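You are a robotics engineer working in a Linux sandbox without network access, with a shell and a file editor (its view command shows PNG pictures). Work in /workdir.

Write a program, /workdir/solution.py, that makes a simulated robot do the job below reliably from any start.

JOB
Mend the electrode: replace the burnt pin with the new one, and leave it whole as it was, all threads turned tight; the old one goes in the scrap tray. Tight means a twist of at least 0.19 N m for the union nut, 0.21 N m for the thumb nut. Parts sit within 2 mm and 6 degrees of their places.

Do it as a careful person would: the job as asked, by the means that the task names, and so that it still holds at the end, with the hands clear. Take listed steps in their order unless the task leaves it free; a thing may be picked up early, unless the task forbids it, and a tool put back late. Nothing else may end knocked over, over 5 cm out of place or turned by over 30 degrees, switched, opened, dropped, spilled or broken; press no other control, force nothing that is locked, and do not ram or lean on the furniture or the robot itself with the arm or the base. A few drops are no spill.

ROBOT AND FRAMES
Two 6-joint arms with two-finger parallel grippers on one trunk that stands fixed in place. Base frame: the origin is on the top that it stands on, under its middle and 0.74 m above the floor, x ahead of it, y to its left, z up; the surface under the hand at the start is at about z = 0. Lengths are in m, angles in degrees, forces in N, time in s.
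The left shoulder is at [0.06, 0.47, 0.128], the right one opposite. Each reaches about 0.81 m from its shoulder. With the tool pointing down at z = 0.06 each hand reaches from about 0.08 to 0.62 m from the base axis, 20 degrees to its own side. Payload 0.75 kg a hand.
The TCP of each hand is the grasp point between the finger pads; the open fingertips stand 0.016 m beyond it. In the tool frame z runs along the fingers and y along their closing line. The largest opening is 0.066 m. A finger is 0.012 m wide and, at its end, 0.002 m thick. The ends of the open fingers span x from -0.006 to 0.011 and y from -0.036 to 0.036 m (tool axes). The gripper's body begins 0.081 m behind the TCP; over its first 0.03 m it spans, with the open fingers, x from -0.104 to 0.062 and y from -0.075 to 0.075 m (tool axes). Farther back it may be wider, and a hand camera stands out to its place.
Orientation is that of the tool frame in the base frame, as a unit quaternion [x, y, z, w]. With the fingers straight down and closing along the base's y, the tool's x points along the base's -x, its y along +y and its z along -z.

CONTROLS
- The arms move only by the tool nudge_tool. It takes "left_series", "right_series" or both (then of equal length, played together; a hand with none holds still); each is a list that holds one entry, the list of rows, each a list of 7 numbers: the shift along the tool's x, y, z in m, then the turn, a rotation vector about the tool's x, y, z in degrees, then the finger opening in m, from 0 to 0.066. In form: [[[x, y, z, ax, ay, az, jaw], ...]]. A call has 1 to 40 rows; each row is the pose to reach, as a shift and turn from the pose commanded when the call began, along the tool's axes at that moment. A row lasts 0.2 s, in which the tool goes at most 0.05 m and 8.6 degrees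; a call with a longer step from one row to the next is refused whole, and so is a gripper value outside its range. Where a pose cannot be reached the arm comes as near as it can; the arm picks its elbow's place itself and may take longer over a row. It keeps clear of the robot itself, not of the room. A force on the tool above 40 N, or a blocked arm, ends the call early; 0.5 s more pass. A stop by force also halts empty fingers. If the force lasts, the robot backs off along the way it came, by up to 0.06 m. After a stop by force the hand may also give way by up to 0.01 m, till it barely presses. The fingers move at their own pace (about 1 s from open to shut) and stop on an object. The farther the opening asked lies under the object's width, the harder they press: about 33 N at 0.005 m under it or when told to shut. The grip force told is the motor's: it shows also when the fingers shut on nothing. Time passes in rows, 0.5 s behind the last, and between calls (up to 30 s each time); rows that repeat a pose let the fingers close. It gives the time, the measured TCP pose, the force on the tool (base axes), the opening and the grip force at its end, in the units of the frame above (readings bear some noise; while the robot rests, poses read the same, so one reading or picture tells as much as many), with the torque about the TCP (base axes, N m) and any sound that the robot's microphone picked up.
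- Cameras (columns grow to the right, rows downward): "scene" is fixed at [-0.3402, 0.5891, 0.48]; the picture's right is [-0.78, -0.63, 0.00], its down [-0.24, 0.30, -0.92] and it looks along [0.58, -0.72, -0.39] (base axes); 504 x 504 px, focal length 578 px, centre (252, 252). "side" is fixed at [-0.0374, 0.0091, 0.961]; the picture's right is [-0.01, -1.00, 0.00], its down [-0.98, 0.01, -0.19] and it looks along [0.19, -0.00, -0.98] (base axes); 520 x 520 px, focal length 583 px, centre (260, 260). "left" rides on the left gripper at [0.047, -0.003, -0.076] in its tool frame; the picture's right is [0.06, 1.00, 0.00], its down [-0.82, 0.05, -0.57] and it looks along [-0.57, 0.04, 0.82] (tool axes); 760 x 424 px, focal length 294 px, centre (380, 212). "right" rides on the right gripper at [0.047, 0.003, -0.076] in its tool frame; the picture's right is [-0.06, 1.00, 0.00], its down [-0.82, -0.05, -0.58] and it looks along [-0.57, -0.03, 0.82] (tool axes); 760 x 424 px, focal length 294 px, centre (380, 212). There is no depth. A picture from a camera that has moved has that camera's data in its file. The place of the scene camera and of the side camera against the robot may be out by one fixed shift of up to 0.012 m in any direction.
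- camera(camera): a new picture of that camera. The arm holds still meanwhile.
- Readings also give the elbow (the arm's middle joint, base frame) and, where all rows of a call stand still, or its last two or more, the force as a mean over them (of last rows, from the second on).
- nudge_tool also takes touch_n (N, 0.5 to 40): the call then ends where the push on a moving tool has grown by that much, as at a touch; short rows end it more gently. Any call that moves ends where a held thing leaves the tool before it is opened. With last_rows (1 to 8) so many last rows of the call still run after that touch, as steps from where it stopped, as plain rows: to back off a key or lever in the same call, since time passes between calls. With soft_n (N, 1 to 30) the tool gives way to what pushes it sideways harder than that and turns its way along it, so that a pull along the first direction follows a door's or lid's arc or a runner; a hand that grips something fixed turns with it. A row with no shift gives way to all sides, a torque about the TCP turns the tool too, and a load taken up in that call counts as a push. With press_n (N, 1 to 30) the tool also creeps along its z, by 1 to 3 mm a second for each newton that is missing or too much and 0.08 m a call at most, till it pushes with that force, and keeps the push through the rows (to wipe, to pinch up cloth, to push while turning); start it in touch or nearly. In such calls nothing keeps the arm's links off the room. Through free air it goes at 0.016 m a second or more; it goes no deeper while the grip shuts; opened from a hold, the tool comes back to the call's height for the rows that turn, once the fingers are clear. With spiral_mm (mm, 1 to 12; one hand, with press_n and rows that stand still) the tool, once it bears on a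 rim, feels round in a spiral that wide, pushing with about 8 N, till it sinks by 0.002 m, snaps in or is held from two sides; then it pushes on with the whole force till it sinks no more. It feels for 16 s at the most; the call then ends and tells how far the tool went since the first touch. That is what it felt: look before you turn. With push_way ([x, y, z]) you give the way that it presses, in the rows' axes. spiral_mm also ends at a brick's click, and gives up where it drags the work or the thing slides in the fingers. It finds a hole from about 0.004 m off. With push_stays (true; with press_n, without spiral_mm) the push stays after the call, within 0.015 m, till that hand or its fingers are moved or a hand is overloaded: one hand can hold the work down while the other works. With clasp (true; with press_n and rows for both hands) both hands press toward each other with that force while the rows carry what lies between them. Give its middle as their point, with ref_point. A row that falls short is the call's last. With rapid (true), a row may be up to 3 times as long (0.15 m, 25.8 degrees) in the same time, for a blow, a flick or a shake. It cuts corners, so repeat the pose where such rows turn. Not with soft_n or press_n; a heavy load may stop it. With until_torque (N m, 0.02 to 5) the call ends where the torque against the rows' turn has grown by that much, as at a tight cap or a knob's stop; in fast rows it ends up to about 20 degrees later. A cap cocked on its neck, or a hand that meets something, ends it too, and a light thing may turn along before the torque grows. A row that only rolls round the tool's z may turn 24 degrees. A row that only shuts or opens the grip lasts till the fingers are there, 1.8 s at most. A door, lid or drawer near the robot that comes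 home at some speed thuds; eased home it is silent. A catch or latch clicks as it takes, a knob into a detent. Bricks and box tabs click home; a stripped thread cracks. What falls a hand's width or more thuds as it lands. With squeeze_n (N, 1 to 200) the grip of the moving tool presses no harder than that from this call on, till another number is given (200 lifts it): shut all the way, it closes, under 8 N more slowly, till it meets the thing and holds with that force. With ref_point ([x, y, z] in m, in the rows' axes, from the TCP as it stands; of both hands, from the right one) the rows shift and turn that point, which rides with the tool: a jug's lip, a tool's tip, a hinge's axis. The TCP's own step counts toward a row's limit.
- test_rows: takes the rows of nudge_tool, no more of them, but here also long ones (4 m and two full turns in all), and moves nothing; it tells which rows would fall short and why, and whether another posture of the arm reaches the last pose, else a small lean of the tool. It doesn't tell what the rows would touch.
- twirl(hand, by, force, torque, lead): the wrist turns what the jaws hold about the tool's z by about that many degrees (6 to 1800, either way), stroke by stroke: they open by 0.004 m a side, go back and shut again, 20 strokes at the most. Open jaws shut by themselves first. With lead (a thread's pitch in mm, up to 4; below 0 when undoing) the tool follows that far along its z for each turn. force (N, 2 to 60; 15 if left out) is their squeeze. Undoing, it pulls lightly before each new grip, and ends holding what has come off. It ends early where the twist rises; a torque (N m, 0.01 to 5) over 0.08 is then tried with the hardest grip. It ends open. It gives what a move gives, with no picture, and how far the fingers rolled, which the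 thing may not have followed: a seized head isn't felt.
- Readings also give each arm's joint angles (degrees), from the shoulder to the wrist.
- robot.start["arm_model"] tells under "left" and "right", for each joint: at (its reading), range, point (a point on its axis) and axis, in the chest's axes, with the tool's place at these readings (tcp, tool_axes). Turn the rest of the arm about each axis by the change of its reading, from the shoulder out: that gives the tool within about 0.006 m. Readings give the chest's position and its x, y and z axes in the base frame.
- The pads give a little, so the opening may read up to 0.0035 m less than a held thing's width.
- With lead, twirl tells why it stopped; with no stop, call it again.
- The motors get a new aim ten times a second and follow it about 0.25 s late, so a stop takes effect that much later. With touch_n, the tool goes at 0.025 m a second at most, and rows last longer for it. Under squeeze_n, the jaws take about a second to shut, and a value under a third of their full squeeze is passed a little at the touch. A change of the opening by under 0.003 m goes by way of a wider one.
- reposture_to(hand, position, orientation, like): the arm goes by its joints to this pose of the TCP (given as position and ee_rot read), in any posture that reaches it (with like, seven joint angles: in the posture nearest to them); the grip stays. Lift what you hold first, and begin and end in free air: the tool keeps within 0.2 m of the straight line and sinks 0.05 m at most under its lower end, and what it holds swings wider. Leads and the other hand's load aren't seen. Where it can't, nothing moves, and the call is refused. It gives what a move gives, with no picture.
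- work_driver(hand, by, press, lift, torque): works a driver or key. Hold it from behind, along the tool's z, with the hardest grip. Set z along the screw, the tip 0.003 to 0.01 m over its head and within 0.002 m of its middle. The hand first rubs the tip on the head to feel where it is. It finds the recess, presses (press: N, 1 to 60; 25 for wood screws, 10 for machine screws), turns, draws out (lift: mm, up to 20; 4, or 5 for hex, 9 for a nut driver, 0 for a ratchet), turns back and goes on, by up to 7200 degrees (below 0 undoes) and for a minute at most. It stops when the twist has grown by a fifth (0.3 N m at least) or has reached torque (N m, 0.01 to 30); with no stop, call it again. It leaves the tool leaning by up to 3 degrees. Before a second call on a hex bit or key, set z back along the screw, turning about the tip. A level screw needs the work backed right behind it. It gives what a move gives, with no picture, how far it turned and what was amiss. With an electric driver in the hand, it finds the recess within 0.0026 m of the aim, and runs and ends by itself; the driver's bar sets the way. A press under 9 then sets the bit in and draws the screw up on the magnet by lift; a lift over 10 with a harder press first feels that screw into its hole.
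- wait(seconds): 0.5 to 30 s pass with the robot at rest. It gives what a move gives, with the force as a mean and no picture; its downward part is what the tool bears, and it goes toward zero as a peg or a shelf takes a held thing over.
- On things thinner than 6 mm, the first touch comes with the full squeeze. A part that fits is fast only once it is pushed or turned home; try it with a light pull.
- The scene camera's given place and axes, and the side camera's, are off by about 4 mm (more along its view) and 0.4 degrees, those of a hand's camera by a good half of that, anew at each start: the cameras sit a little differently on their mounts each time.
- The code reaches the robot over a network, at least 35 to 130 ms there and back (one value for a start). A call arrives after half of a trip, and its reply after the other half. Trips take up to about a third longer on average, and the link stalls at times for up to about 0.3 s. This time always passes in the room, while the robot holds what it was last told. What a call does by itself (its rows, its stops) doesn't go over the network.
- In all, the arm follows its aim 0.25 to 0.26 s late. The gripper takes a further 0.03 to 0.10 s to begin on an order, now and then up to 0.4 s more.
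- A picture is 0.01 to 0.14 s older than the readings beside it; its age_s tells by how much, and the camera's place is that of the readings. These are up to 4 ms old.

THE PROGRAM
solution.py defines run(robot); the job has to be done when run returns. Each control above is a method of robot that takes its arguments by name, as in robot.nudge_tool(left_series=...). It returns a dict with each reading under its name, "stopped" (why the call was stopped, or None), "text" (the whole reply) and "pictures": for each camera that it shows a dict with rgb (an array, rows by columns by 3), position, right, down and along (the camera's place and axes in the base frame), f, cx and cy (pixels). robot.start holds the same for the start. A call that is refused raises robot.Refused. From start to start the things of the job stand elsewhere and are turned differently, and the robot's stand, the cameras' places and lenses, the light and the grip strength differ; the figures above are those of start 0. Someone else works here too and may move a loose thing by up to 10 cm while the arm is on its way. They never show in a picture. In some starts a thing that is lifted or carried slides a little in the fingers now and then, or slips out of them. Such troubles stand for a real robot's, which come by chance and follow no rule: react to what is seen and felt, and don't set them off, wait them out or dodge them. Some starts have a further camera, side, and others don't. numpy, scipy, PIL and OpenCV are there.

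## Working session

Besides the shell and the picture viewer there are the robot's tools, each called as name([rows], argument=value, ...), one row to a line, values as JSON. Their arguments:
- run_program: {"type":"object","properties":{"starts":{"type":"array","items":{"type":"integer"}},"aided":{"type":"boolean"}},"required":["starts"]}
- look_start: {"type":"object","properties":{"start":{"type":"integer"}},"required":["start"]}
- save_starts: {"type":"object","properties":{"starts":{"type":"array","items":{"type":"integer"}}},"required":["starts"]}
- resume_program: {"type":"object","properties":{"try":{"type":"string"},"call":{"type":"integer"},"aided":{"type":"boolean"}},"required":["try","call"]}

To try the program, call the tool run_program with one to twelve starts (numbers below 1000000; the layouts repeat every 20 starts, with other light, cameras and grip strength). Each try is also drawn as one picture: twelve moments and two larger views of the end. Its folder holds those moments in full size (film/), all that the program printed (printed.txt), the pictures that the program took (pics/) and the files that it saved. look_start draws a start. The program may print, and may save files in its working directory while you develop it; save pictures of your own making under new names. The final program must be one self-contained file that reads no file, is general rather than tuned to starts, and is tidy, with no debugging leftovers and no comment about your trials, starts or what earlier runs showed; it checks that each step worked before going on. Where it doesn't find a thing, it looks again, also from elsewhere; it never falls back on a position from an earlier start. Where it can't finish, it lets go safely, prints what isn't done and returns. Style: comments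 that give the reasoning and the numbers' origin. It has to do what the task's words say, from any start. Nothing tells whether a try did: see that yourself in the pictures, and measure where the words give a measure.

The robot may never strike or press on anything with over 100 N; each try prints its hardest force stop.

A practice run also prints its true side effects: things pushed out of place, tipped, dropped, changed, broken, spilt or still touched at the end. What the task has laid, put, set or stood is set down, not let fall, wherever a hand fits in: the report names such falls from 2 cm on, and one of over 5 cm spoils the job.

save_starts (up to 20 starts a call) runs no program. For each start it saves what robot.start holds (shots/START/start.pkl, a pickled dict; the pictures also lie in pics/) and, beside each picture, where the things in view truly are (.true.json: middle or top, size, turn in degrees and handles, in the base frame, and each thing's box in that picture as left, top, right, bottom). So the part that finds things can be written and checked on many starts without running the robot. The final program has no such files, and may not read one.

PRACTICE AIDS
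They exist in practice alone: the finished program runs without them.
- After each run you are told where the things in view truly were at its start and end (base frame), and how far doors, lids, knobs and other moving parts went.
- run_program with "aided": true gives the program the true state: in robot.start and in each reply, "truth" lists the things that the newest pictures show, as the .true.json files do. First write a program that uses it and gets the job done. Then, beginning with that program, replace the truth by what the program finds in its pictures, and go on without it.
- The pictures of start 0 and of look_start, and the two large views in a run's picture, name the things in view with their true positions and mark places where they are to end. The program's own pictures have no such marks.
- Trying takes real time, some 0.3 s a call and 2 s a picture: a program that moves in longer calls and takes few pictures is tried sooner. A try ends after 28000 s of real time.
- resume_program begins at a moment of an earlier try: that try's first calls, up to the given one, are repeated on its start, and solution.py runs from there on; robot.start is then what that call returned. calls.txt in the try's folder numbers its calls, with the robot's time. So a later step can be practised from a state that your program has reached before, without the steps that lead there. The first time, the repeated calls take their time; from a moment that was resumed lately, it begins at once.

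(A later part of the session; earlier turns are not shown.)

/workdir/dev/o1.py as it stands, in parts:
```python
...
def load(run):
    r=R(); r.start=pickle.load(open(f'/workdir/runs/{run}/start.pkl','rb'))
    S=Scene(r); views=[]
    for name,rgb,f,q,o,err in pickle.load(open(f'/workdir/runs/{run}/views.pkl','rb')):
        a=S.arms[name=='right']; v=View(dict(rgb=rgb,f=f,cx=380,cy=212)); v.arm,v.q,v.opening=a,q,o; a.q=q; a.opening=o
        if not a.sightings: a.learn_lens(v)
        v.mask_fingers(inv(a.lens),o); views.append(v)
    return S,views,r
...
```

```bash
cd /workdir && ls runs/045_start235 runs/045_start239; ls runs/045_start235/pics | wc -l; head -c 600 runs/045_start235/calls.txt; cat dev/mont.py; cat /tmp/yaws.py; cat dev/hooks.py; cat dev/dbg.py; cat dev/t_res.py
```

```text
runs/045_start235:
calls.txt
film
film.png
pics
printed.txt
solution.py

runs/045_start239:
calls.txt
film
film.png
pics
printed.txt
solution.py
316
1 3.5 s nudge_tool
2 6.7 s nudge_tool
3 10.9 s nudge_tool
4 11.0 s camera
5 13.7 s nudge_tool
6 13.7 s camera
7 16.4 s nudge_tool
8 16.4 s camera
9 21.1 s nudge_tool
10 25.6 s nudge_tool
11 25.6 s camera
12 28.3 s nudge_tool
13 28.4 s camera
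14 31.0 s nudge_tool
15 31.1 s camera
16 44.6 s nudge_tool
17 44.7 s camera
18 50.2 s nudge_tool
19 50.2 s camera
20 53.9 s nudge_tool
21 54.0 s camera
22 57.9 s nudge_tool
23 57.9 s camera
24 61.7 s nudge_tool
25 66.3 s nudge_tool
26 66.4 s camera
27 72.0 s nudge_tool
28 72.1 s camera
29 75.5 s nudge_tool
30 75.6 s camera
31 78.1 s nudge_tool
32 78.2 s caimport sys
from PIL import Image, ImageDraw
def mont(files,out,cols=2,scale=1.0,crop=None):
    ims=[Image.open(f).convert('RGB') for f in files]
    if crop: ims=[i.crop(crop) for i in ims]
    ims=[i.resize((int(i.width*scale),int(i.height*scale)),Image.LANCZOS) for i in ims]
    w=max(i.width for i in ims); h=max(i.height for i in ims)
    M=Image.new('RGB',(w*cols,h*((len(ims)+cols-1)//cols)))
    d=ImageDraw.Draw(M)
    for k,i in enumerate(ims):
        M.paste(i,((k%cols)*w,(k//cols)*h)); d.text(((k%cols)*w+3,(k//cols)*h+3),'/'.join(files[k].split('/')[-3:]).replace('pics/',''),fill=(255,255,0))
    M.save(out)
if __name__=='__main__':
    a=sys.argv[1:]; cols=int(a[0]); sc=float(a[1]); crop=None; a=a[2:]
    if ',' in a[0]: crop=tuple(int(x) for x in a[0].split(',')); a=a[1:]
    mont(a,'/tmp/m.png',cols,sc,crop)
import sys,glob,json,numpy as np
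for run in sys.argv[1:]:
    print(run)
    for f in sorted(glob.glob(f'runs/{run}/pics/*_[lr]*.json')):
        if 'true' in f: continue
        d=json.load(open(f))
        if 'position' not in d: print(d.keys()); break
        r=np.array(d['right']); 
        print('  ',f.split('/')[-1], np.round(d['position'],3), 'yaw', round(np.degrees(np.arctan2(-r[0],r[1]))))
G={}
def P(*a): print(G['r'].n,f"{G['r'].clock:.0f}s",*a)
def hook(cls,name,after=None,before=None):
    f=getattr(cls,name)
    def g(s,*a,**k):
        b=before(s,*a,**k) if before else None
        r=f(s,*a,**k)
        if after: after(s,r,b,*a,**k)
        return r
    setattr(cls,name,g)
def base(job):
    # world frame -> true base frame, from the jig's true pose
    if 'jig' not in G: return inv(job.trunk.T)
    y=min((np.pi/2,-np.pi/2),key=lambda y:abs(wrap(y-yaw_of(job.jig.T))))
    return upright([*G['jig'][:2],0],y)@inv(job.jig.T)
def vs(job,thing,T=None):
    T=thing.T if T is None else T
    p=apply(base(job)@T,thing.middle); t=truth(G['r'],thing.name,p)
    s=f'{thing.name} at {p*1000} tilt {tilt_of(T)/DEG:.1f}'
    if t: s+=f" err {(p-t['centre'])*1000} true tilt {t['tilt']} yaw {t['yaw']}"
    return s
def snap(view):
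    job=G['job']; a=view.arm
    open(f'v_{G["r"].n}.pkl','wb').write(dumps(dict(n=G['r'].n,arm=a.name,rgb=view.rgb,f=view.f,q=view.q,opening=view.opening,errors=a.errors,lens=a.lens,camera=a.camera(view),
        things=[(t.name,t.T) for t in job.things],holding=a.holding and job.things.index(a.holding),in_hand=a.in_hand,truth=G['r'].truth,base=base(job) if job.jig.T is not None else None)))
hook(Arm,'look',lambda s,r,b:snap(r))
def keep(s,r,b,*a,**k): G['fit']=r
hook(View,'match',keep)
hook(Scene,'sight',lambda s,r,b,view,*a:P('sight',view.arm.name,f"{G['fit'].share:.2f} {G['fit'].count}",(view.arm.tool-b)[:3,3]*1000),lambda s,view,*a:view.arm.tool)
hook(Scene,'measure',lambda s,r,b,view,thing:P('measure',r,f"{G['fit'].share:.2f} {G['fit'].count}",vs(s,thing),'moved',(thing.T-b)[:3,3]*1000),lambda s,view,thing:thing.T)
hook(Scene,'inspect',lambda s,r,b,thing,place:P('inspect',r,apply(base(s),place)*1000,vs(s,thing) if r else ''))
hook(Scene,'likely_places',None,lambda s,thing,was:P('SEARCH',vs(s,thing,was)))
hook(Scene,'calibrate',lambda s,r,b,arm:P('calibrated',arm.name,'zero',arm.errors[:6]/DEG,'jig in base',(inv(twist(arm.errors[8:14]))@s.jig.T)[:2,3]*1000,'by trunk',(inv(s.trunk.T)@s.jig.T)[:2,3]*1000))
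def ch(s,r,b,view):
    a=view.arm; x=untwist(a.in_hand@pose([0,0,a.holding.belly]) @inv(b@pose([0,0,a.holding.belly])))
    bl=np.array([0,0,a.holding.belly])
    P('hold',f"{G['fit'].share:.2f} {G['fit'].count}",'belly',apply(a.in_hand,bl)*1000,'shift',(apply(a.in_hand,bl)-apply(b,bl))*1000,'turn',x[3:]/DEG,vs(s,a.holding,a.tool@a.in_hand))
hook(Job,'check_hold',ch,lambda s,view:view.arm.in_hand)
hook(Job,'close_on',lambda s,r,b,arm,part:P('closed',arm.name,part.name,round(arm.opening*1000,1),'yaw',round(yaw_of(arm.tool)/DEG),'lean',round(180-tilt_of(arm.tool)/DEG),'belly',apply(arm.in_hand,np.array([0,0,part.belly]))*1000))
hook(Job,'lower',lambda s,r,b,arm,tool:P('lower',r,'entry miss',b*1000,'end miss',arm.miss(tool)[0]*1000,'F',arm.reply[arm.name+'_force']),lambda s,arm,tool:arm.miss(tool)[0][:2])
hook(Scene,'seated',lambda s,r,b,view,part:P('seated',r,f"{G['fit'].share:.2f} {G['fit'].count}",vs(s,part,G['fit'].T)))
hook(Job,'stroke',lambda s,r,b,arm:P('stroke',np.array(r)/DEG))
def rl(s,r,b,angle,jaw,*a,**k):
    if jaw==0: P('roll',round(angle/DEG,1),'did',round((s.rolled-b)/DEG,1),'T',s.torque,'o',round(s.opening*1000,1),'tool',apply(base(G['job']),s.tool[:3,3])*1000)
hook(Arm,'roll',rl,lambda s,*a,**k:s.rolled)
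def run(robot):
    robot=G['r']=Spy(robot); t0=time.time(); out=sys.stdout; sys.stdout=open('dev.txt','w',buffering=1)
    try:
        if RESUME_STATE:
            job,first,jig=restore(robot); G['job']=job
            if jig: G['jig']=jig
        else:
            t=truth(robot,'spatter guard')
            if t: G['jig']=t['centre']
            job=G['job']=Job(robot); job.survey(); first=0; job.plan=[(f.__name__,p) for f,p in job.steps()]
            P('surveyed',vs(job,job.tray),vs(job,job.new_pin))
        main(robot,job,first)
    except Exception: print(traceback.format_exc())
    finally:
        print('real',round(time.time()-t0),'cpu',round(time.process_time()))
        pickle.dump(robot.log,open('log.pkl','wb'))
        sys.stdout.close(); sys.stdout=out; L=open('dev.txt').read().split('\n')
        print(sum('trying again' in l for l in L),'retries;',sum('SEARCH' in l for l in L),'searches;',' | '.join(l[:80] for l in L[-4:] if l))
def main(robot,job,first):
    for k,(name,part) in enumerate(job.plan):
        if k<first: continue
        checkpoint(robot,(job,k,G.get('jig'))); P('=====',k,name,part.name)
        job.do(getattr(job,name),part)
    job.rest(job.busy); P('DONE')


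import pickle, base64, zlib, time, sys, io, copyreg, traceback, functools
np.set_printoptions(precision=1, suppress=True, linewidth=250)
class Spy:
    """dev only: counts and logs calls"""
    def __init__(s, robot):
        s._r=robot; s.start=robot.start; s.Refused=robot.Refused; s.n=RESUME_CALL; s.log=[]; s.truth=robot.start.get('truth'); s.clock=0
    def __getattr__(s,name):
        if name.startswith('_'): raise AttributeError(name)
        def f(**k):
            r=getattr(s._r,name)(**k)
            s.n+=1
            s.truth=r.get('truth',s.truth); s.clock=r.get('clock',s.clock)
            s.log.append((s.n,name,k,{a:b for a,b in r.items() if a not in('pictures',)}))
            if r.get('stopped'): print(s.n,'STOPPED',r['stopped'][:90])
            for l in r.get('text','').split('\n'):
                if 'heard' in l or 'short' in l: print(s.n,'TEXT',l[:200])
            return r
        return f
def truth(robot,name,near=None):
    name={'sleeve':'insulating sleeve','electrode face':'copper electrode face'}.get(name,name)
    L=[t for t in robot.truth or [] if t['name']==name and 'centre' in t]
    if not L: return None
    return min(L,key=lambda t:np.linalg.norm(np.array(t['centre'][:2])-near[:2])) if near is not None else L[0]
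class _P(pickle.Pickler):
    def persistent_id(s,o):
        if isinstance(o,Spy): return 'spy'
        if isinstance(o,type) and globals().get(o.__name__) is o and o.__module__==Spy.__module__: return 'cls:'+o.__name__
    def reducer_override(s,o):
        if type(o).__module__==Spy.__module__ and not isinstance(o,type) and globals().get(type(o).__name__) is type(o):
            return (copyreg._reconstructor,(type(o),object,None),o.__dict__)
        return NotImplemented
def dumps(state):
    b=io.BytesIO(); _P(b).dump(state); return zlib.compress(b.getvalue(),1)
def loads(data,robot=None):
    class U(pickle.Unpickler):
        def persistent_load(s,i): return robot if i=='spy' else globals()[i[4:]]
    return U(io.BytesIO(zlib.decompress(data))).load()
def checkpoint(robot,state):
    open(f'ck_{robot.n}.pkl','wb').write(dumps(state)); print('checkpoint',robot.n)
def restore(robot):
    return loads(base64.b64decode(RESUME_STATE),robot)
hook(Job,'stand_up',lambda s,r,b,arm,part:P('stood',vs(s,part)),lambda s,arm,part:P('STAND_UP',vs(s,part)))
hook(Job,'drag_out',None,lambda s,arm,part:P('DRAG',vs(s,part)))
def main(robot,job,first):
    for arm in job.arms:
        arm.take(robot.start); arm.lose_track()
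    arm=job.busy=min(job.arms,key=lambda a:a.tool[2,3]); arm.set_jaw(0.03); job.withdraw(arm)
    name,part=job.plan[first]; part.astray=True
    job.do(getattr(job,name),part)
    job.leave(); P('DONE')
```

```bash
cd /workdir && cut -c1-260 runs/045_start235/calls.txt | sed -n 120,215p
```

```text
120 318.5 s nudge_tool
121 318.6 s camera
122 322.9 s nudge_tool
123 324.2 s nudge_tool
124 326.2 s nudge_tool
125 327.6 s nudge_tool
126 331.5 s nudge_tool
127 335.5 s nudge_tool
128 339.4 s nudge_tool
129 343.4 s nudge_tool
130 347.8 s nudge_tool
131 351.1 s nudge_tool
132 354.5 s nudge_tool
133 357.9 s nudge_tool
134 359.3 s nudge_tool
135 360.6 s nudge_tool
136 361.8 s nudge_tool
137 364.3 s nudge_tool
138 366.8 s nudge_tool
139 369.8 s nudge_tool
140 371.2 s nudge_tool
141 372.6 s nudge_tool
142 375.7 s nudge_tool
143 375.8 s camera
144 380.7 s nudge_tool
145 380.7 s camera
146 382.8 s nudge_tool
147 385.4 s nudge_tool
148 387.0 s nudge_tool
149 388.1 s nudge_tool
150 391.4 s nudge_tool
151 393.5 s nudge_tool
152 393.6 s camera
153 397.4 s nudge_tool
154 397.4 s camera
155 401.6 s nudge_tool
156 402.9 s nudge_tool
157 404.3 s nudge_tool
158 405.6 s nudge_tool
159 407.0 s nudge_tool
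160 409.8 s nudge_tool
161 412.8 s nudge_tool
162 415.9 s nudge_tool
163 416.0 s camera
164 420.1 s nudge_tool
165 423.1 s nudge_tool
166 426.3 s nudge_tool
167 426.3 s camera
168 430.6 s nudge_tool
169 433.5 s nudge_tool
170 434.9 s nudge_tool
171 436.3 s nudge_tool
172 439.4 s nudge_tool
173 439.5 s camera
174 443.5 s nudge_tool
175 445.0 s nudge_tool
176 446.2 s nudge_tool
177 448.0 s nudge_tool
178 450.4 s nudge_tool
179 453.0 s nudge_tool
180 453.1 s camera
181 459.8 s nudge_tool
182 459.8 s camera
183 464.8 s nudge_tool
184 464.9 s camera
185 473.2 s nudge_tool
186 473.3 s camera
187 477.7 s nudge_tool
188 477.8 s camera
189 486.1 s nudge_tool
190 491.4 s nudge_tool
191 491.4 s camera
192 493.7 s nudge_tool
193 493.8 s camera
194 503.7 s nudge_tool
195 508.6 s nudge_tool
196 508.6 s camera
197 516.6 s nudge_tool
198 516.7 s camera
199 521.2 s nudge_tool
200 521.2 s camera
201 528.7 s nudge_tool
202 528.7 s camera
203 537.2 s nudge_tool
204 537.3 s camera
205 544.5 s nudge_tool
206 544.6 s camera
207 549.1 s nudge_tool
208 549.1 s camera
209 556.1 s nudge_tool
210 556.1 s camera
211 560.6 s nudge_tool
212 560.7 s camera
213 571.5 s nudge_tool
214 571.5 s camera
215 578.1 s nudge_tool
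```

```bash
cd /workdir && python3 /tmp/yaws.py 045_start235 | sed -n 20,55p; python3 /tmp/yaws.py 045_start239 | sed -n 30,95p; cut -c1-60 runs/045_start239/calls.txt | sed -n 190,323p | paste - - - -
```

```text
   088_right.json [ 0.11  -0.053  0.216] yaw -4
   125_right.json [ 0.078 -0.168  0.108] yaw 28
   132_right.json [ 0.079 -0.167  0.138] yaw 27
   135_right.json [ 0.148 -0.043  0.209] yaw 86
   143_right.json [ 0.281 -0.13   0.108] yaw 87
   150_right.json [ 0.282 -0.128  0.14 ] yaw 87
   153_right.json [0.106 0.003 0.188] yaw -3
   178_right.json [0.106 0.004 0.218] yaw -3
   180_right.json [ 0.02  -0.084  0.108] yaw -33
   187_right.json [ 0.021 -0.085  0.137] yaw -33
   190_right.json [0.106 0.004 0.201] yaw -4
   199_right.json [0.106 0.004 0.222] yaw -4
   204_right.json [0.106 0.005 0.224] yaw -4
   210_right.json [0.106 0.004 0.222] yaw -4
   218_right.json [ 0.121 -0.117  0.23 ] yaw -3
   220_right.json [ 0.124 -0.114  0.159] yaw -3
   222_right.json [ 0.162 -0.164  0.147] yaw 77
   225_right.json [ 0.211 -0.086  0.16 ] yaw -3
   227_right.json [ 0.247 -0.133  0.165] yaw 77
   230_left.json [0.143 0.072 0.147] yaw -76
   232_left.json [0.143 0.07  0.149] yaw -76
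   236_right.json [ 0.166 -0.165  0.229] yaw 87
   238_right.json [ 0.217 -0.133  0.161] yaw -3
   240_right.json [ 0.254 -0.184  0.163] yaw 77
   242_right.json [ 0.032 -0.118  0.228] yaw -3
   245_right.json [ 0.166 -0.257  0.232] yaw 87
   247_right.json [ 0.228 -0.152  0.161] yaw -3
   249_right.json [ 0.264 -0.198  0.164] yaw 77
   251_right.json [ 0.216 -0.06   0.16 ] yaw -3
   253_right.json [ 0.252 -0.107  0.164] yaw 77
   256_right.json [ 0.134 -0.073  0.146] yaw -43
   258_right.json [ 0.157 -0.151  0.149] yaw 77
   260_right.json [ 0.211 -0.114  0.23 ] yaw -4
   262_right.json [ 0.163 -0.076  0.233] yaw 86
   265_right.json [-0.057 -0.118  0.226] yaw -3
   267_right.json [ 0.166 -0.348  0.232] yaw 87
   209_right.json [0.103 0.002 0.227] yaw -5
   211_right.json [ 0.199 -0.128  0.115] yaw 22
   220_right.json [ 0.198 -0.102  0.143] yaw -8
   222_right.json [0.105 0.003 0.21 ] yaw -6
   234_right.json [0.103 0.002 0.232] yaw -7
   236_right.json [ 0.003 -0.08   0.12 ] yaw -38
   244_right.json [ 0.005 -0.082  0.15 ] yaw -38
   246_right.json [0.104 0.005 0.204] yaw -7
   253_right.json [0.102 0.002 0.235] yaw -6
   263_right.json [0.103 0.004 0.218] yaw -6
   273_right.json [0.103 0.004 0.236] yaw -6
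   275_right.json [ 0.135 -0.095  0.125] yaw -39
   280_right.json [ 0.136 -0.096  0.15 ] yaw -38
   283_left.json [0.211 0.309 0.207] yaw -87
   285_left.json [ 0.107 -0.004  0.217] yaw 3
   288_left.json [0.14  0.045 0.216] yaw -77
   290_left.json [ 0.104 -0.004  0.247] yaw 3
   292_left.json [0.1   0.037 0.184] yaw 4
   294_left.json [0.138 0.085 0.164] yaw -77
   297_left.json [0.146 0.086 0.163] yaw -87
   300_left.json [0.207 0.312 0.211] yaw -87
   302_left.json [0.069 0.032 0.182] yaw 4
   304_left.json [0.105 0.081 0.202] yaw -77
   306_left.json [0.162 0.077 0.166] yaw -127
   309_left.json [0.1   0.037 0.248] yaw 3
   311_left.json [0.099 0.038 0.181] yaw 3
   313_left.json [0.136 0.085 0.17 ] yaw -77
   315_left.json [0.145 0.088 0.163] yaw -87
   318_left.json [0.207 0.311 0.21 ] yaw -87
   321_left.json [0.07  0.032 0.18 ] yaw 3
   323_left.json [0.104 0.081 0.204] yaw -77
   325_left.json [0.161 0.078 0.169] yaw -127
   327_left.json [0.1   0.038 0.247] yaw 4
   329_left.json [0.098 0.036 0.182] yaw 3
   331_left.json [0.136 0.086 0.161] yaw -77
   334_left.json [0.144 0.087 0.163] yaw -87
   337_left.json [0.207 0.313 0.21 ] yaw -87
   339_left.json [0.072 0.033 0.181] yaw 3
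   341_left.json [0.104 0.081 0.203] yaw -76
   343_left.json [0.161 0.077 0.167] yaw -127
   345_left.json [0.1   0.036 0.247] yaw 3
   348_left.json [0.098 0.037 0.178] yaw 3
   350_left.json [0.135 0.087 0.172] yaw -77
   352_left.json [0.146 0.087 0.16 ] yaw -87
   355_left.json [0.208 0.31  0.21 ] yaw -87
   357_left.json [0.07  0.033 0.179] yaw 3
   359_left.json [0.104 0.082 0.204] yaw -77
   362_left.json [0.161 0.077 0.167] yaw -127
   364_left.json [0.1   0.036 0.248] yaw 3
   366_left.json [0.1   0.038 0.178] yaw 3
   368_left.json [0.136 0.086 0.163] yaw -77
   370_left.json [0.145 0.088 0.164] yaw -87
190 489.3 s nudge_tool	191 492.3 s nudge_tool	192 493.6 s nudge_tool	193 495.0 s nudge_tool
194 498.2 s nudge_tool	195 498.2 s camera	196 503.5 s nudge_tool	197 503.5 s camera
198 505.5 s nudge_tool	199 508.0 s nudge_tool	200 509.3 s nudge_tool	201 510.5 s nudge_tool
202 513.5 s nudge_tool	203 515.6 s nudge_tool	204 515.6 s camera	205 519.4 s nudge_tool
206 519.4 s camera	207 523.7 s nudge_tool	208 525.1 s nudge_tool	209 526.4 s nudge_tool
210 529.0 s nudge_tool	211 532.0 s nudge_tool	212 535.8 s nudge_tool	213 535.8 s camera
214 539.7 s nudge_tool	215 542.7 s nudge_tool	216 544.5 s nudge_tool	217 546.2 s nudge_tool
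218 548.0 s nudge_tool	219 549.8 s nudge_tool	220 551.5 s nudge_tool	221 555.1 s nudge_tool
222 555.1 s camera	223 558.7 s nudge_tool	224 561.7 s nudge_tool	225 563.5 s nudge_tool
226 564.8 s nudge_tool	227 566.2 s nudge_tool	228 567.9 s nudge_tool	229 569.7 s nudge_tool
230 573.5 s nudge_tool	231 573.5 s camera	232 578.2 s nudge_tool	233 578.2 s camera
234 581.1 s nudge_tool	235 582.3 s nudge_tool	236 585.3 s nudge_tool	237 587.4 s nudge_tool
238 587.5 s camera	239 592.0 s nudge_tool	240 596.7 s nudge_tool	241 596.7 s camera
242 601.8 s nudge_tool	243 601.8 s camera	244 606.1 s nudge_tool	245 606.1 s camera
246 620.5 s nudge_tool	247 620.5 s camera	248 630.8 s nudge_tool	249 630.9 s camera
250 635.7 s nudge_tool	251 635.7 s camera	252 642.4 s nudge_tool	253 642.5 s camera
254 651.4 s nudge_tool	255 655.2 s nudge_tool	256 655.2 s camera	257 660.3 s nudge_tool
258 660.3 s camera	259 664.6 s nudge_tool	260 664.7 s camera	261 672.9 s nudge_tool
262 672.9 s camera	263 679.3 s nudge_tool	264 679.3 s camera	265 689.4 s nudge_tool
266 689.5 s camera	267 694.1 s nudge_tool	268 694.1 s camera	269 700.4 s nudge_tool
270 700.5 s camera	271 708.9 s nudge_tool	272 712.8 s nudge_tool	273 712.8 s camera
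274 717.9 s nudge_tool	275 717.9 s camera	276 722.2 s nudge_tool	277 722.3 s camera
278 730.7 s nudge_tool	279 730.7 s camera	280 736.9 s nudge_tool	281 736.9 s camera
282 747.1 s nudge_tool	283 747.1 s camera	284 752.5 s nudge_tool	285 752.5 s camera
286 759.1 s nudge_tool	287 759.1 s camera	288 767.9 s nudge_tool	289 771.8 s nudge_tool
290 771.8 s camera	291 776.9 s nudge_tool	292 776.9 s camera	293 781.3 s nudge_tool
294 781.4 s camera	295 789.8 s nudge_tool	296 789.9 s camera	297 796.2 s nudge_tool
298 796.3 s camera	299 806.8 s nudge_tool	300 806.9 s camera	301 812.0 s nudge_tool
302 812.0 s camera	303 819.3 s nudge_tool	304 819.3 s camera	305 828.5 s nudge_tool
306 832.3 s nudge_tool	307 832.4 s camera	308 837.4 s nudge_tool	309 837.4 s camera
310 841.8 s nudge_tool	311 841.9 s camera	312 850.1 s nudge_tool	313 850.2 s camera
314 856.5 s nudge_tool	315 856.5 s camera	316 867.1 s nudge_tool	317 867.1 s camera
318 872.0 s nudge_tool	319 872.0 s camera	320 878.5 s nudge_tool	321 878.5 s camera
322 887.6 s nudge_tool	323 892.4 s nudge_tool		
```

```bash
cd /workdir && P=runs/045_start235/pics; python3 dev/mont.py 3 1.6 230,60,530,330 $P/178_right.png $P/190_right.png $P/199_right.png $P/204_right.png $P/210_right.png $P/220_right.png; cp /tmp/m.png /tmp/m1.png; P=runs/045_start239/pics; python3 dev/mont.py 3 1.6 230,60,530,330 $P/234_right.png $P/246_right.png $P/253_right.png $P/263_right.png $P/273_right.png $P/294_left.png; cp /tmp/m.png /tmp/m2.png; ls runs/045_start235/pics | sed -n 60,130p | tr '\n' ' '
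```

```text
187_right.png 190_right.json 190_right.png 199_right.json 199_right.png 204_right.json 204_right.png 210_right.json 210_right.png 218_right.json 218_right.png 220_right.json 220_right.png 222_right.json 222_right.png 225_right.json 225_right.png 227_right.json 227_right.png 230_left.json 230_left.png 232_left.json 232_left.png 236_right.json 236_right.png 238_right.json 238_right.png 240_right.json 240_right.png 242_right.json 242_right.png 245_right.json 245_right.png 247_right.json 247_right.png 249_right.json 249_right.png 251_right.json 251_right.png 253_right.json 253_right.png 256_right.json 256_right.png 258_right.json 258_right.png 260_right.json 260_right.png 262_right.json 262_right.png 265_right.json 265_right.png 267_right.json 267_right.png 269_right.json 269_right.png 271_right.json 271_right.png 273_right.json 273_right.png 276_left.json 276_left.png 280_right.json 280_right.png 282_right.json 282_right.png 284_right.json 284_right.png 287_left.json 287_left.png 292_right.json 292_right.png 
```

View /tmp/m1.png

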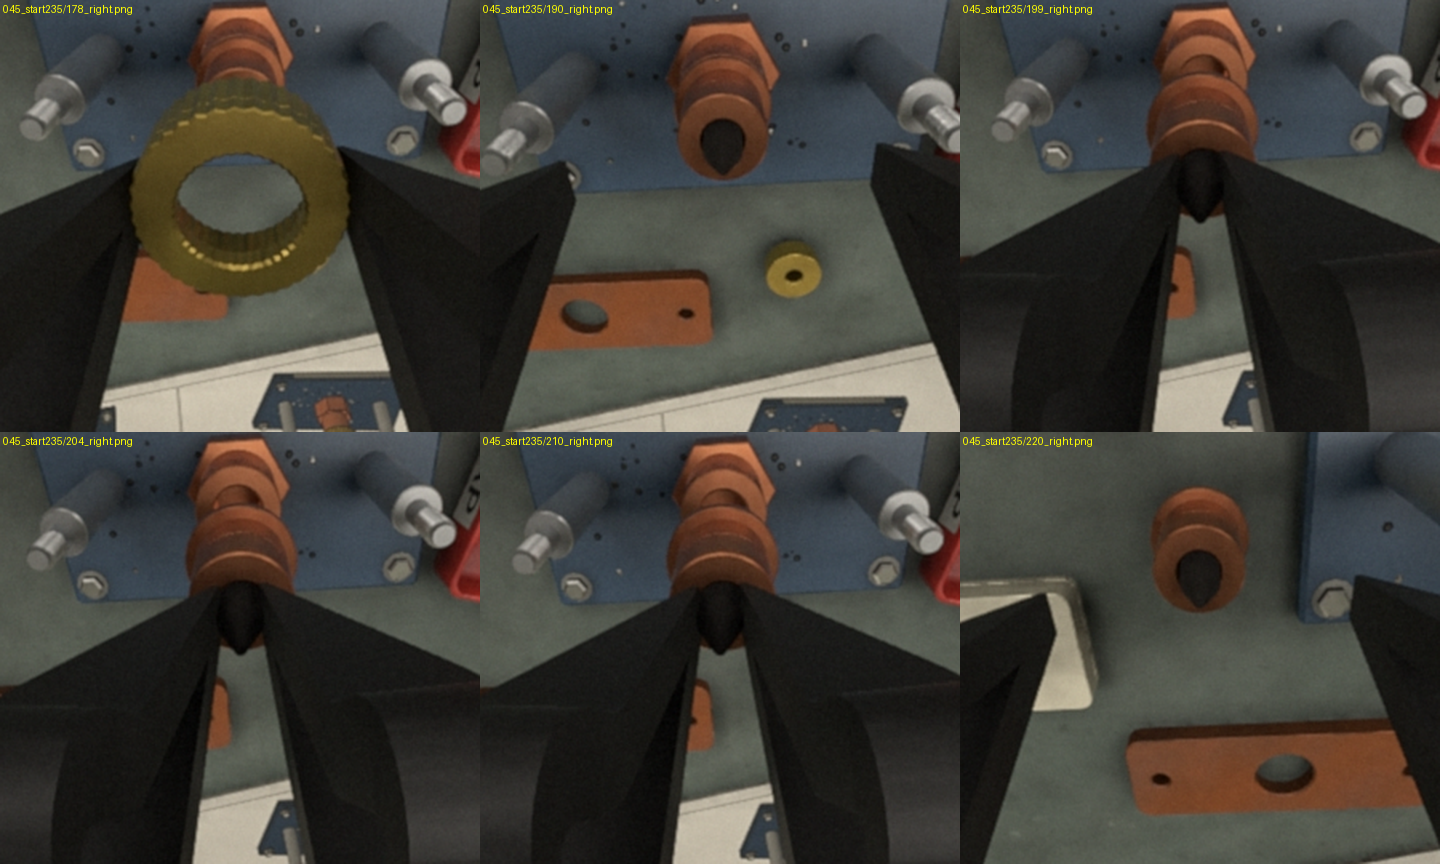

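View /tmp/m2.png

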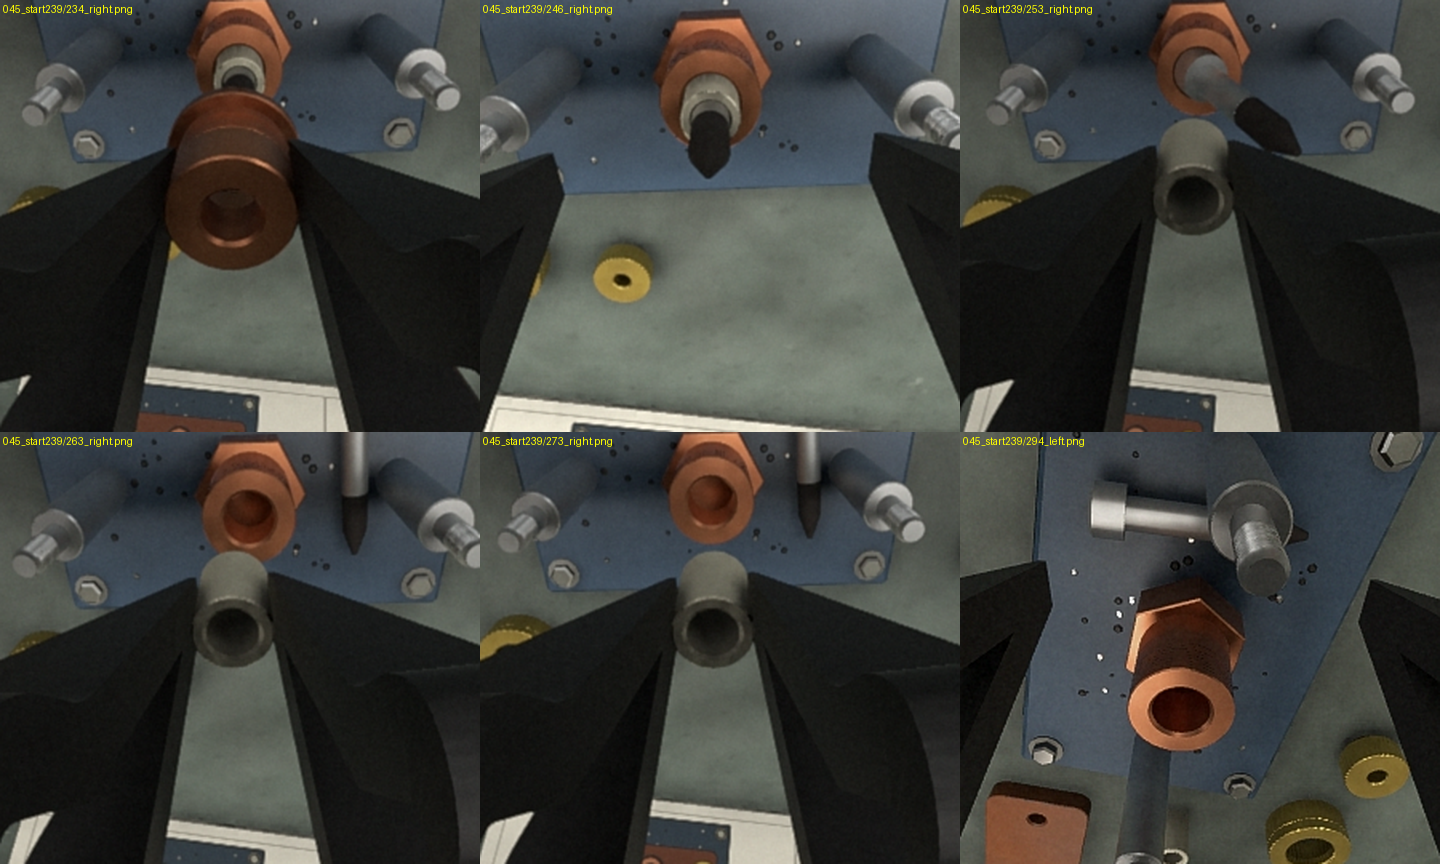

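```bash
cd /workdir && cat > /tmp/lift.py <<'E'
import sys,glob,json,numpy as np
np.set_printoptions(precision=1,suppress=True)
for run in sorted(glob.glob('runs/04[145]_start*')):
    L=[]
    for f in sorted(glob.glob(f'{run}/pics/*_[lr]*.json')):
        if 'true' in f: continue
        d=json.load(open(f))
        L.append((f.split('/')[-1],np.array(d['position'])*1000,np.array(d['along'])))
    # pairs of consecutive pictures over the jig with a rise of 25..36 mm = sleeve lift
    out=[]
    for a,b in zip(L,L[1:]):
        d=b[1]-a[1]
        if a[0][4:]==b[0][4:] and np.hypot(*d[:2])<8 and 27<d[2]<35 and a[1][2]>185 and 5<int(b[0][:3])-int(a[0][:3])<13:
            out.append(f'{a[0][:3]} {d}')
    print(run[5:],' | '.join(out))
E
python3 /tmp/lift.py; ls runs | grep -E "^04[23]"; ls runs/043_start213/ck_*; grep -n -A14 "===== 6" runs/043_start213/dev.txt
```

```text
041_start206 226 [-0.6  0.  34.2]
041_start207 222 [-0.1 -0.3 33.4]
041_start208 219 [-0.7  1.7 32.9]
041_start209 
041_start210 232 [-0.8  1.  34.6]
041_start211 264 [-3.2 -3.7 34.6]
041_start212 
041_start213 211 [ 0.5 -0.1 32.6]
041_start214 231 [-2.5 -0.3 28.9]
041_start215 288 [ 0.  -1.  30.8]
041_start216 225 [-2.3 -0.7 28.5]
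041_start223 218 [-1.3  2.  31.2]
044_start217 219 [ 1.2  0.2 34.5]
044_start218 233 [-0.3  1.  34.3]
044_start219 
044_start220 232 [ 1.4  1.3 32.3]
044_start221 232 [-1.8 -0.4 34. ]
044_start222 230 [ 0.   0.  33.3]
044_start224 229 [-1.1  2.6 33.1]
044_start225 
044_start226 222 [-1.  -0.5 29.4]
044_start227 210 [ 1.5  0.1 32.1]
044_start228 223 [ 0.2 -1.5 31.9]
044_start229 292 [ 0.2  0.4 30.6]
045_start230 222 [-0.6 -0.7 29.7]
045_start231 219 [ 2.7 -0.2 33.7]
045_start232 227 [-0.5 -0.2 29.3]
045_start233 214 [ 0.  -2.4 28.5]
045_start234 218 [ 0.1 -1.8 31.2]
045_start235 
045_start236 219 [-0.3 -2.6 30.8]
045_start237 237 [ 0.  -1.1 28.1]
045_start238 220 [-2.4 -1.3 31.3]
045_start239 246 [-1.8 -3.2 31.4]
045_start240 215 [ 1.1 -0.2 31.4]
045_start241 225 [-0.7  0.3 33.1]
042_start209
043_start206
043_start209
043_start212
043_start213
043_start214
043_start45
runs/043_start213/ck_106.pkl
runs/043_start213/ck_120.pkl
runs/043_start213/ck_15.pkl
runs/043_start213/ck_162.pkl
runs/043_start213/ck_180.pkl
runs/043_start213/ck_198.pkl
runs/043_start213/ck_216.pkl
runs/043_start213/ck_23.pkl
runs/043_start213/ck_236.pkl
runs/043_start213/ck_254.pkl
runs/043_start213/ck_273.pkl
runs/043_start213/ck_310.pkl
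runs/043_start213/ck_329.pkl
runs/043_start213/ck_378.pkl
runs/043_start213/ck_426.pkl
runs/043_start213/ck_69.pkl
88:180 446s ===== 6 lay_aside sleeve
89-182 450s sight right 0.75 488 [-0.  -0.1  0. ]
90-182 450s measure True 0.81 63 sleeve at [149.8   0.   62.4] tilt 0.1 err [-0.2  0.   0.4] true tilt 0 yaw -90.0 moved [-0.2  0.   0.4]
91-187 460s closed right sleeve 14.8 yaw 0 lean 0 belly [ 3.1  0.  15.1]
92-191 469s sight right 0.78 463 [0.  0.1 0. ]
93-191 469s seated True 0.72 78 burnt pin at [149.9  -0.4  73.7] tilt 0.3 err [-0.1 -0.4  0.7] true tilt 0 yaw -90.0
94-193 475s hold 0.24 134 belly [ 1.2 -0.  18.8] shift [-1.9 -0.   3.6] turn [-0.   1.5 -0. ] sleeve at [ 153.8 -211.6   23.3] tilt 1.5 err [ 1.8  0.4 -2.7] true tilt 0 yaw -90.0
95-194 477s lower -0.000659629669571074 entry miss [-2.  0.] end miss [-0.1  0.5  0.7] F [3.6, 6.4, -3.8]
96-198 484s measure True 0.82 120 sleeve at [ 152.7 -212.1   11.7] tilt 0.2 err [ 0.7  0.9 -0.3] true tilt 0 yaw -90.0 moved [0.3 0.  0.3]
97-checkpoint 198
98-198 484s ===== 7 scrap burnt pin
99-201 493s measure True 0.87 174 scrap tray at [209.6 262.7  16.3] tilt 0.2 err [-0.4  2.7  2.3] true tilt 0 yaw -87.0 moved [0.9 1.2 2.5]
100-203 498s sight left 0.68 507 [ 0.  -0.3  0. ]
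101-203 498s measure True 0.80 105 burnt pin at [149.7  -0.2  73. ] tilt 0.2 err [-0.3 -0.2 -0. ] true tilt 0 yaw -90.0 moved [-0.4 -0.1 -0. ]
102-205 504s closed left burnt pin 8.8 yaw 0 lean 0 belly [3.6 0.  4.8]
```

```bash
cd /workdir && cat > /tmp/lift2.py <<'E'
import sys,glob,pickle,numpy as np,re
np.set_printoptions(precision=1,suppress=True,linewidth=200)
for run in sorted(glob.glob('runs/0[34]*_start*')):
    try: log=pickle.load(open(run+'/log.pkl','rb')); txt=open(run+'/dev.txt').read()
    except Exception as e: continue
    m=re.search(r'===== 6 lay_aside sleeve.*?(\d+) \d+s closed (\w+) sleeve.*?(\d+) \d+s seated',txt,re.S)
    if not m: continue
    a,arm,b=int(m[1]),m[2],int(m[3])
    rows=[(n,np.array(r[arm+'_position'])*1000) for n,name,k,r in log if a-1<=n<b]
    p0=rows[0][1]
    print(run[5:],' '.join(str(p-p0) for n,p in rows[1:]))
E
python3 /tmp/lift2.py
```

```text
034_start41 [ 0.   0.4 -0.4] [-0.4  0.7 11. ] [ 0.5 -0.4 12.8] [-1.1  0.1 74. ]
034_start42 [0.2 0.5 0. ] [ 0.8  0.8 10.2] [ 1.   0.3 14. ] [ 1.5  1.3 74.3]
034_start45 [-0.3 -0.5  0.2] [ 0.1 -0.8 12.2] [-0.1 -1.2 13.2] [ 0.1  0.  76.3]
034_start53 [0.3 0.  0.1] [ 1.3  0.3 12.9] [ 0.9 -0.3 14.4] [ 0.9  1.2 77.4]
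034_start54 [ 0.1 -0.3  0.1] [ 0.6 -0.1 11.4] [ 1.  -1.  13.4] [ 0.3 -1.4 74. ]
034_start57 [0.  0.4 0.1] [ 0.1  1.2 11.3] [ 0.4  0.2 13.8] [ 0.   1.4 75.1]Traceback (most recent call last):
  File "/tmp/lift2.py", line 9, in <module>
    rows=[(n,np.array(r[arm+'_position'])*1000) for n,name,k,r in log if a-1<=n<b]
                      ~^^^^^^^^^^^^^^^^^
KeyError: 'left_position'
```

```bash
cd /workdir && sed -i 's/if a-1<=n<b\]/if a-1<=n<b and arm+"_position" in r]/' /tmp/lift2.py && python3 /tmp/lift2.py; cat dev/t_pin.py; cat dev/t_drop2.py
```

```text
034_start41 [ 0.   0.4 -0.4] [-0.4  0.7 11. ] [ 0.5 -0.4 12.8] [-1.1  0.1 74. ]
034_start42 [0.2 0.5 0. ] [ 0.8  0.8 10.2] [ 1.   0.3 14. ] [ 1.5  1.3 74.3]
034_start45 [-0.3 -0.5  0.2] [ 0.1 -0.8 12.2] [-0.1 -1.2 13.2] [ 0.1  0.  76.3]
034_start53 [0.3 0.  0.1] [ 1.3  0.3 12.9] [ 0.9 -0.3 14.4] [ 0.9  1.2 77.4]
034_start54 [ 0.1 -0.3  0.1] [ 0.6 -0.1 11.4] [ 1.  -1.  13.4] [ 0.3 -1.4 74. ]
034_start57 [0.  0.4 0.1] [ 0.1  1.2 11.3] [ 0.4  0.2 13.8] [ 0.   1.4 75.1]
036_start48 [-0.1  0.3  0.3] [ 0.1 -1.4 15.1] [ 0.3  0.6 14.7] [ 1.2  0.1 13.5] [ 1.2  0.3 13.7] [ 1.1  0.6 13.9] [ 1.5  0.2 54.3] [-2.5  0.2 32.3] [-3.2 -0.2 32.4] [ 0.4 -0.3 50. ] [ 0.8  0.8 -1.6] [ 0.5  0.5 -1.3] [ 0.3  0.3 -1.1] [ 0.2 -0.2 11.4] [ 0.9 -0.6 11.6] [-0.1 -0.6 71.9]
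036_start52 [-0.3  0.   0. ] [-0.3  1.   9. ] [-0.3  1.  12.6] [-1.4  0.3 75.4]
036_start55 [0. 0. 0.] [0.  0.5 9.6] [-0.7 -1.4 12.3] [-0.5 -0.9 11.9] [-0.5 -1.  12.1] [ 0.4 -1.9 51.3] [-2.2  0.  34. ] [-3.3 -0.8 32.3] [ 0.9  1.4 46.5] [-0.1 -1.6 44.9] [-0.8  0.4  2.2] [-1.3 -2.6 -0.2] [-0.6  0.3  1.7] [-0.7  0.8  2.7] [-0.6  1.4 13.1] [ 0.4  0.  15.5] [ 0.9  0.3 78.8]
043_start206 [0.3 0.  0. ] [-1.4  0.1 11.9] [-0.6  0.1 12.5] [-1.6  0.2 12.6] [-2.5 -0.6 74.7]
043_start209 [ 0.3  0.2 -0.8] [ 0.3  0.6 11.1] [ 0.3 -0.8 12. ] [ 0.   0.4 74.1]
043_start212 [ 0.  -0.8  0. ] [-0.2  0.4 12.3] [-0.1 -0.5 13. ] [-1.4 -0.3 75.2]
043_start213 [ 0.1 -0.1  0. ] [ 0.3 -0.5 12.9] [ 0.2 -0.1 14.6] [-0.7  0.3 75.3]
043_start214 [ 0.  -0.1  0.1] [ 0.1  0.4 14.8] [ 0.4  0.9 14.4] [ 1.2  1.8 75. ]
043_start45 [0.2 0.  0.1] [ 0.2 -0.3 12.7] [ 0.5  0.3 14.4] [ 1.   0.1 77. ]
def main(robot,job,first):
    for k in range(first,2):
        checkpoint(robot,(job,k,G.get('jig'))); P('=====',k)
        G['drop']=_rng.uniform(0.045,0.065)
        def step(part):
            if robot.clock>650: raise RuntimeError('long')
            arm=job.take(part)
            if G['drop']: arm.move(raised(arm.tool,0.07))
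            job.put_aside(arm); job.locate(part)
        job.do(step,job.new_pin)
    job.leave(); P('DONE')
# dev: let parts go at a random point of a carry, while moving
_rng=np.random.default_rng(int(time.time()*1000)%100000); G['drop']=None
_send=Arm.send
def _sd(s,commands,**k):
    if G['drop'] and s.holding and commands:
        last=s.chain(s.q)[0][:3,3]
        for i,q in enumerate(commands):
            p=s.chain(q)[0][:3,3]; G['drop']-=np.linalg.norm(p-last); last=p
            if G['drop']<=0:
                G['drop']=None
                if i>8: _send(s,commands[:i-8],**k); commands=commands[i-8:]; i=8
                back=inv(s.chain(s.command)[0]); rows=[]; w=min(s.opening+0.008,0.066)
                use=(commands+[commands[-1]]*3)[:i+3]
                for j,c in enumerate(use):
                    x=untwist(back@s.chain(c)[0]); rows.append([*x[:3],*x[3:]/DEG,w if j>=i else 0])
                P('DROP',vs(G['job'],s.holding,s.model(q,s.errors)[0]@s.in_hand)[:70])
                s.jaw=0
                s.take(s.robot.nudge_tool(**{s.name+'_series':[np.array(rows,float).tolist()]})); s.command=use[-1].copy()
                s.take(s.robot.nudge_tool(**{s.name+'_series':[[[0,0,0,0,0,0,0]]*2]}))
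                raise Slipped('dropped '+s.holding.name)
    return _send(s,commands,**k)
Arm.send=_sd
hook(Job,'stand_up',lambda s,r,b,arm,part:P('stood',vs(s,part)),lambda s,arm,part:P('STAND_UP',vs(s,part)))
hook(Job,'drag_out',None,lambda s,arm,part:P('DRAG',vs(s,part)))
def main(robot,job,first):
    lost=[]
    for k,(name,part) in enumerate(job.plan):
        if k<first or part in lost: continue
        checkpoint(robot,(job,k,G.get('jig'))); P('=====',k,name,part.name)
        G['drop']=_rng.uniform(0.04,0.18) if _rng.random()<0.55 else None
        fails=[]
        def step(part):
            try: return getattr(job,name)(part)
            except Trouble as t:
                if 'nowhere' in str(t):
                    fails.append(t)
                    if len(fails)==2: raise KeyError
                raise
        try: job.do(step,part)
        except (KeyError,Trouble) as e:
            P('LOST',part.name,repr(e)); lost.append(part); part.T=pose([5,5,0])
    job.leave(); P('DONE',[p.name for p in lost])
```

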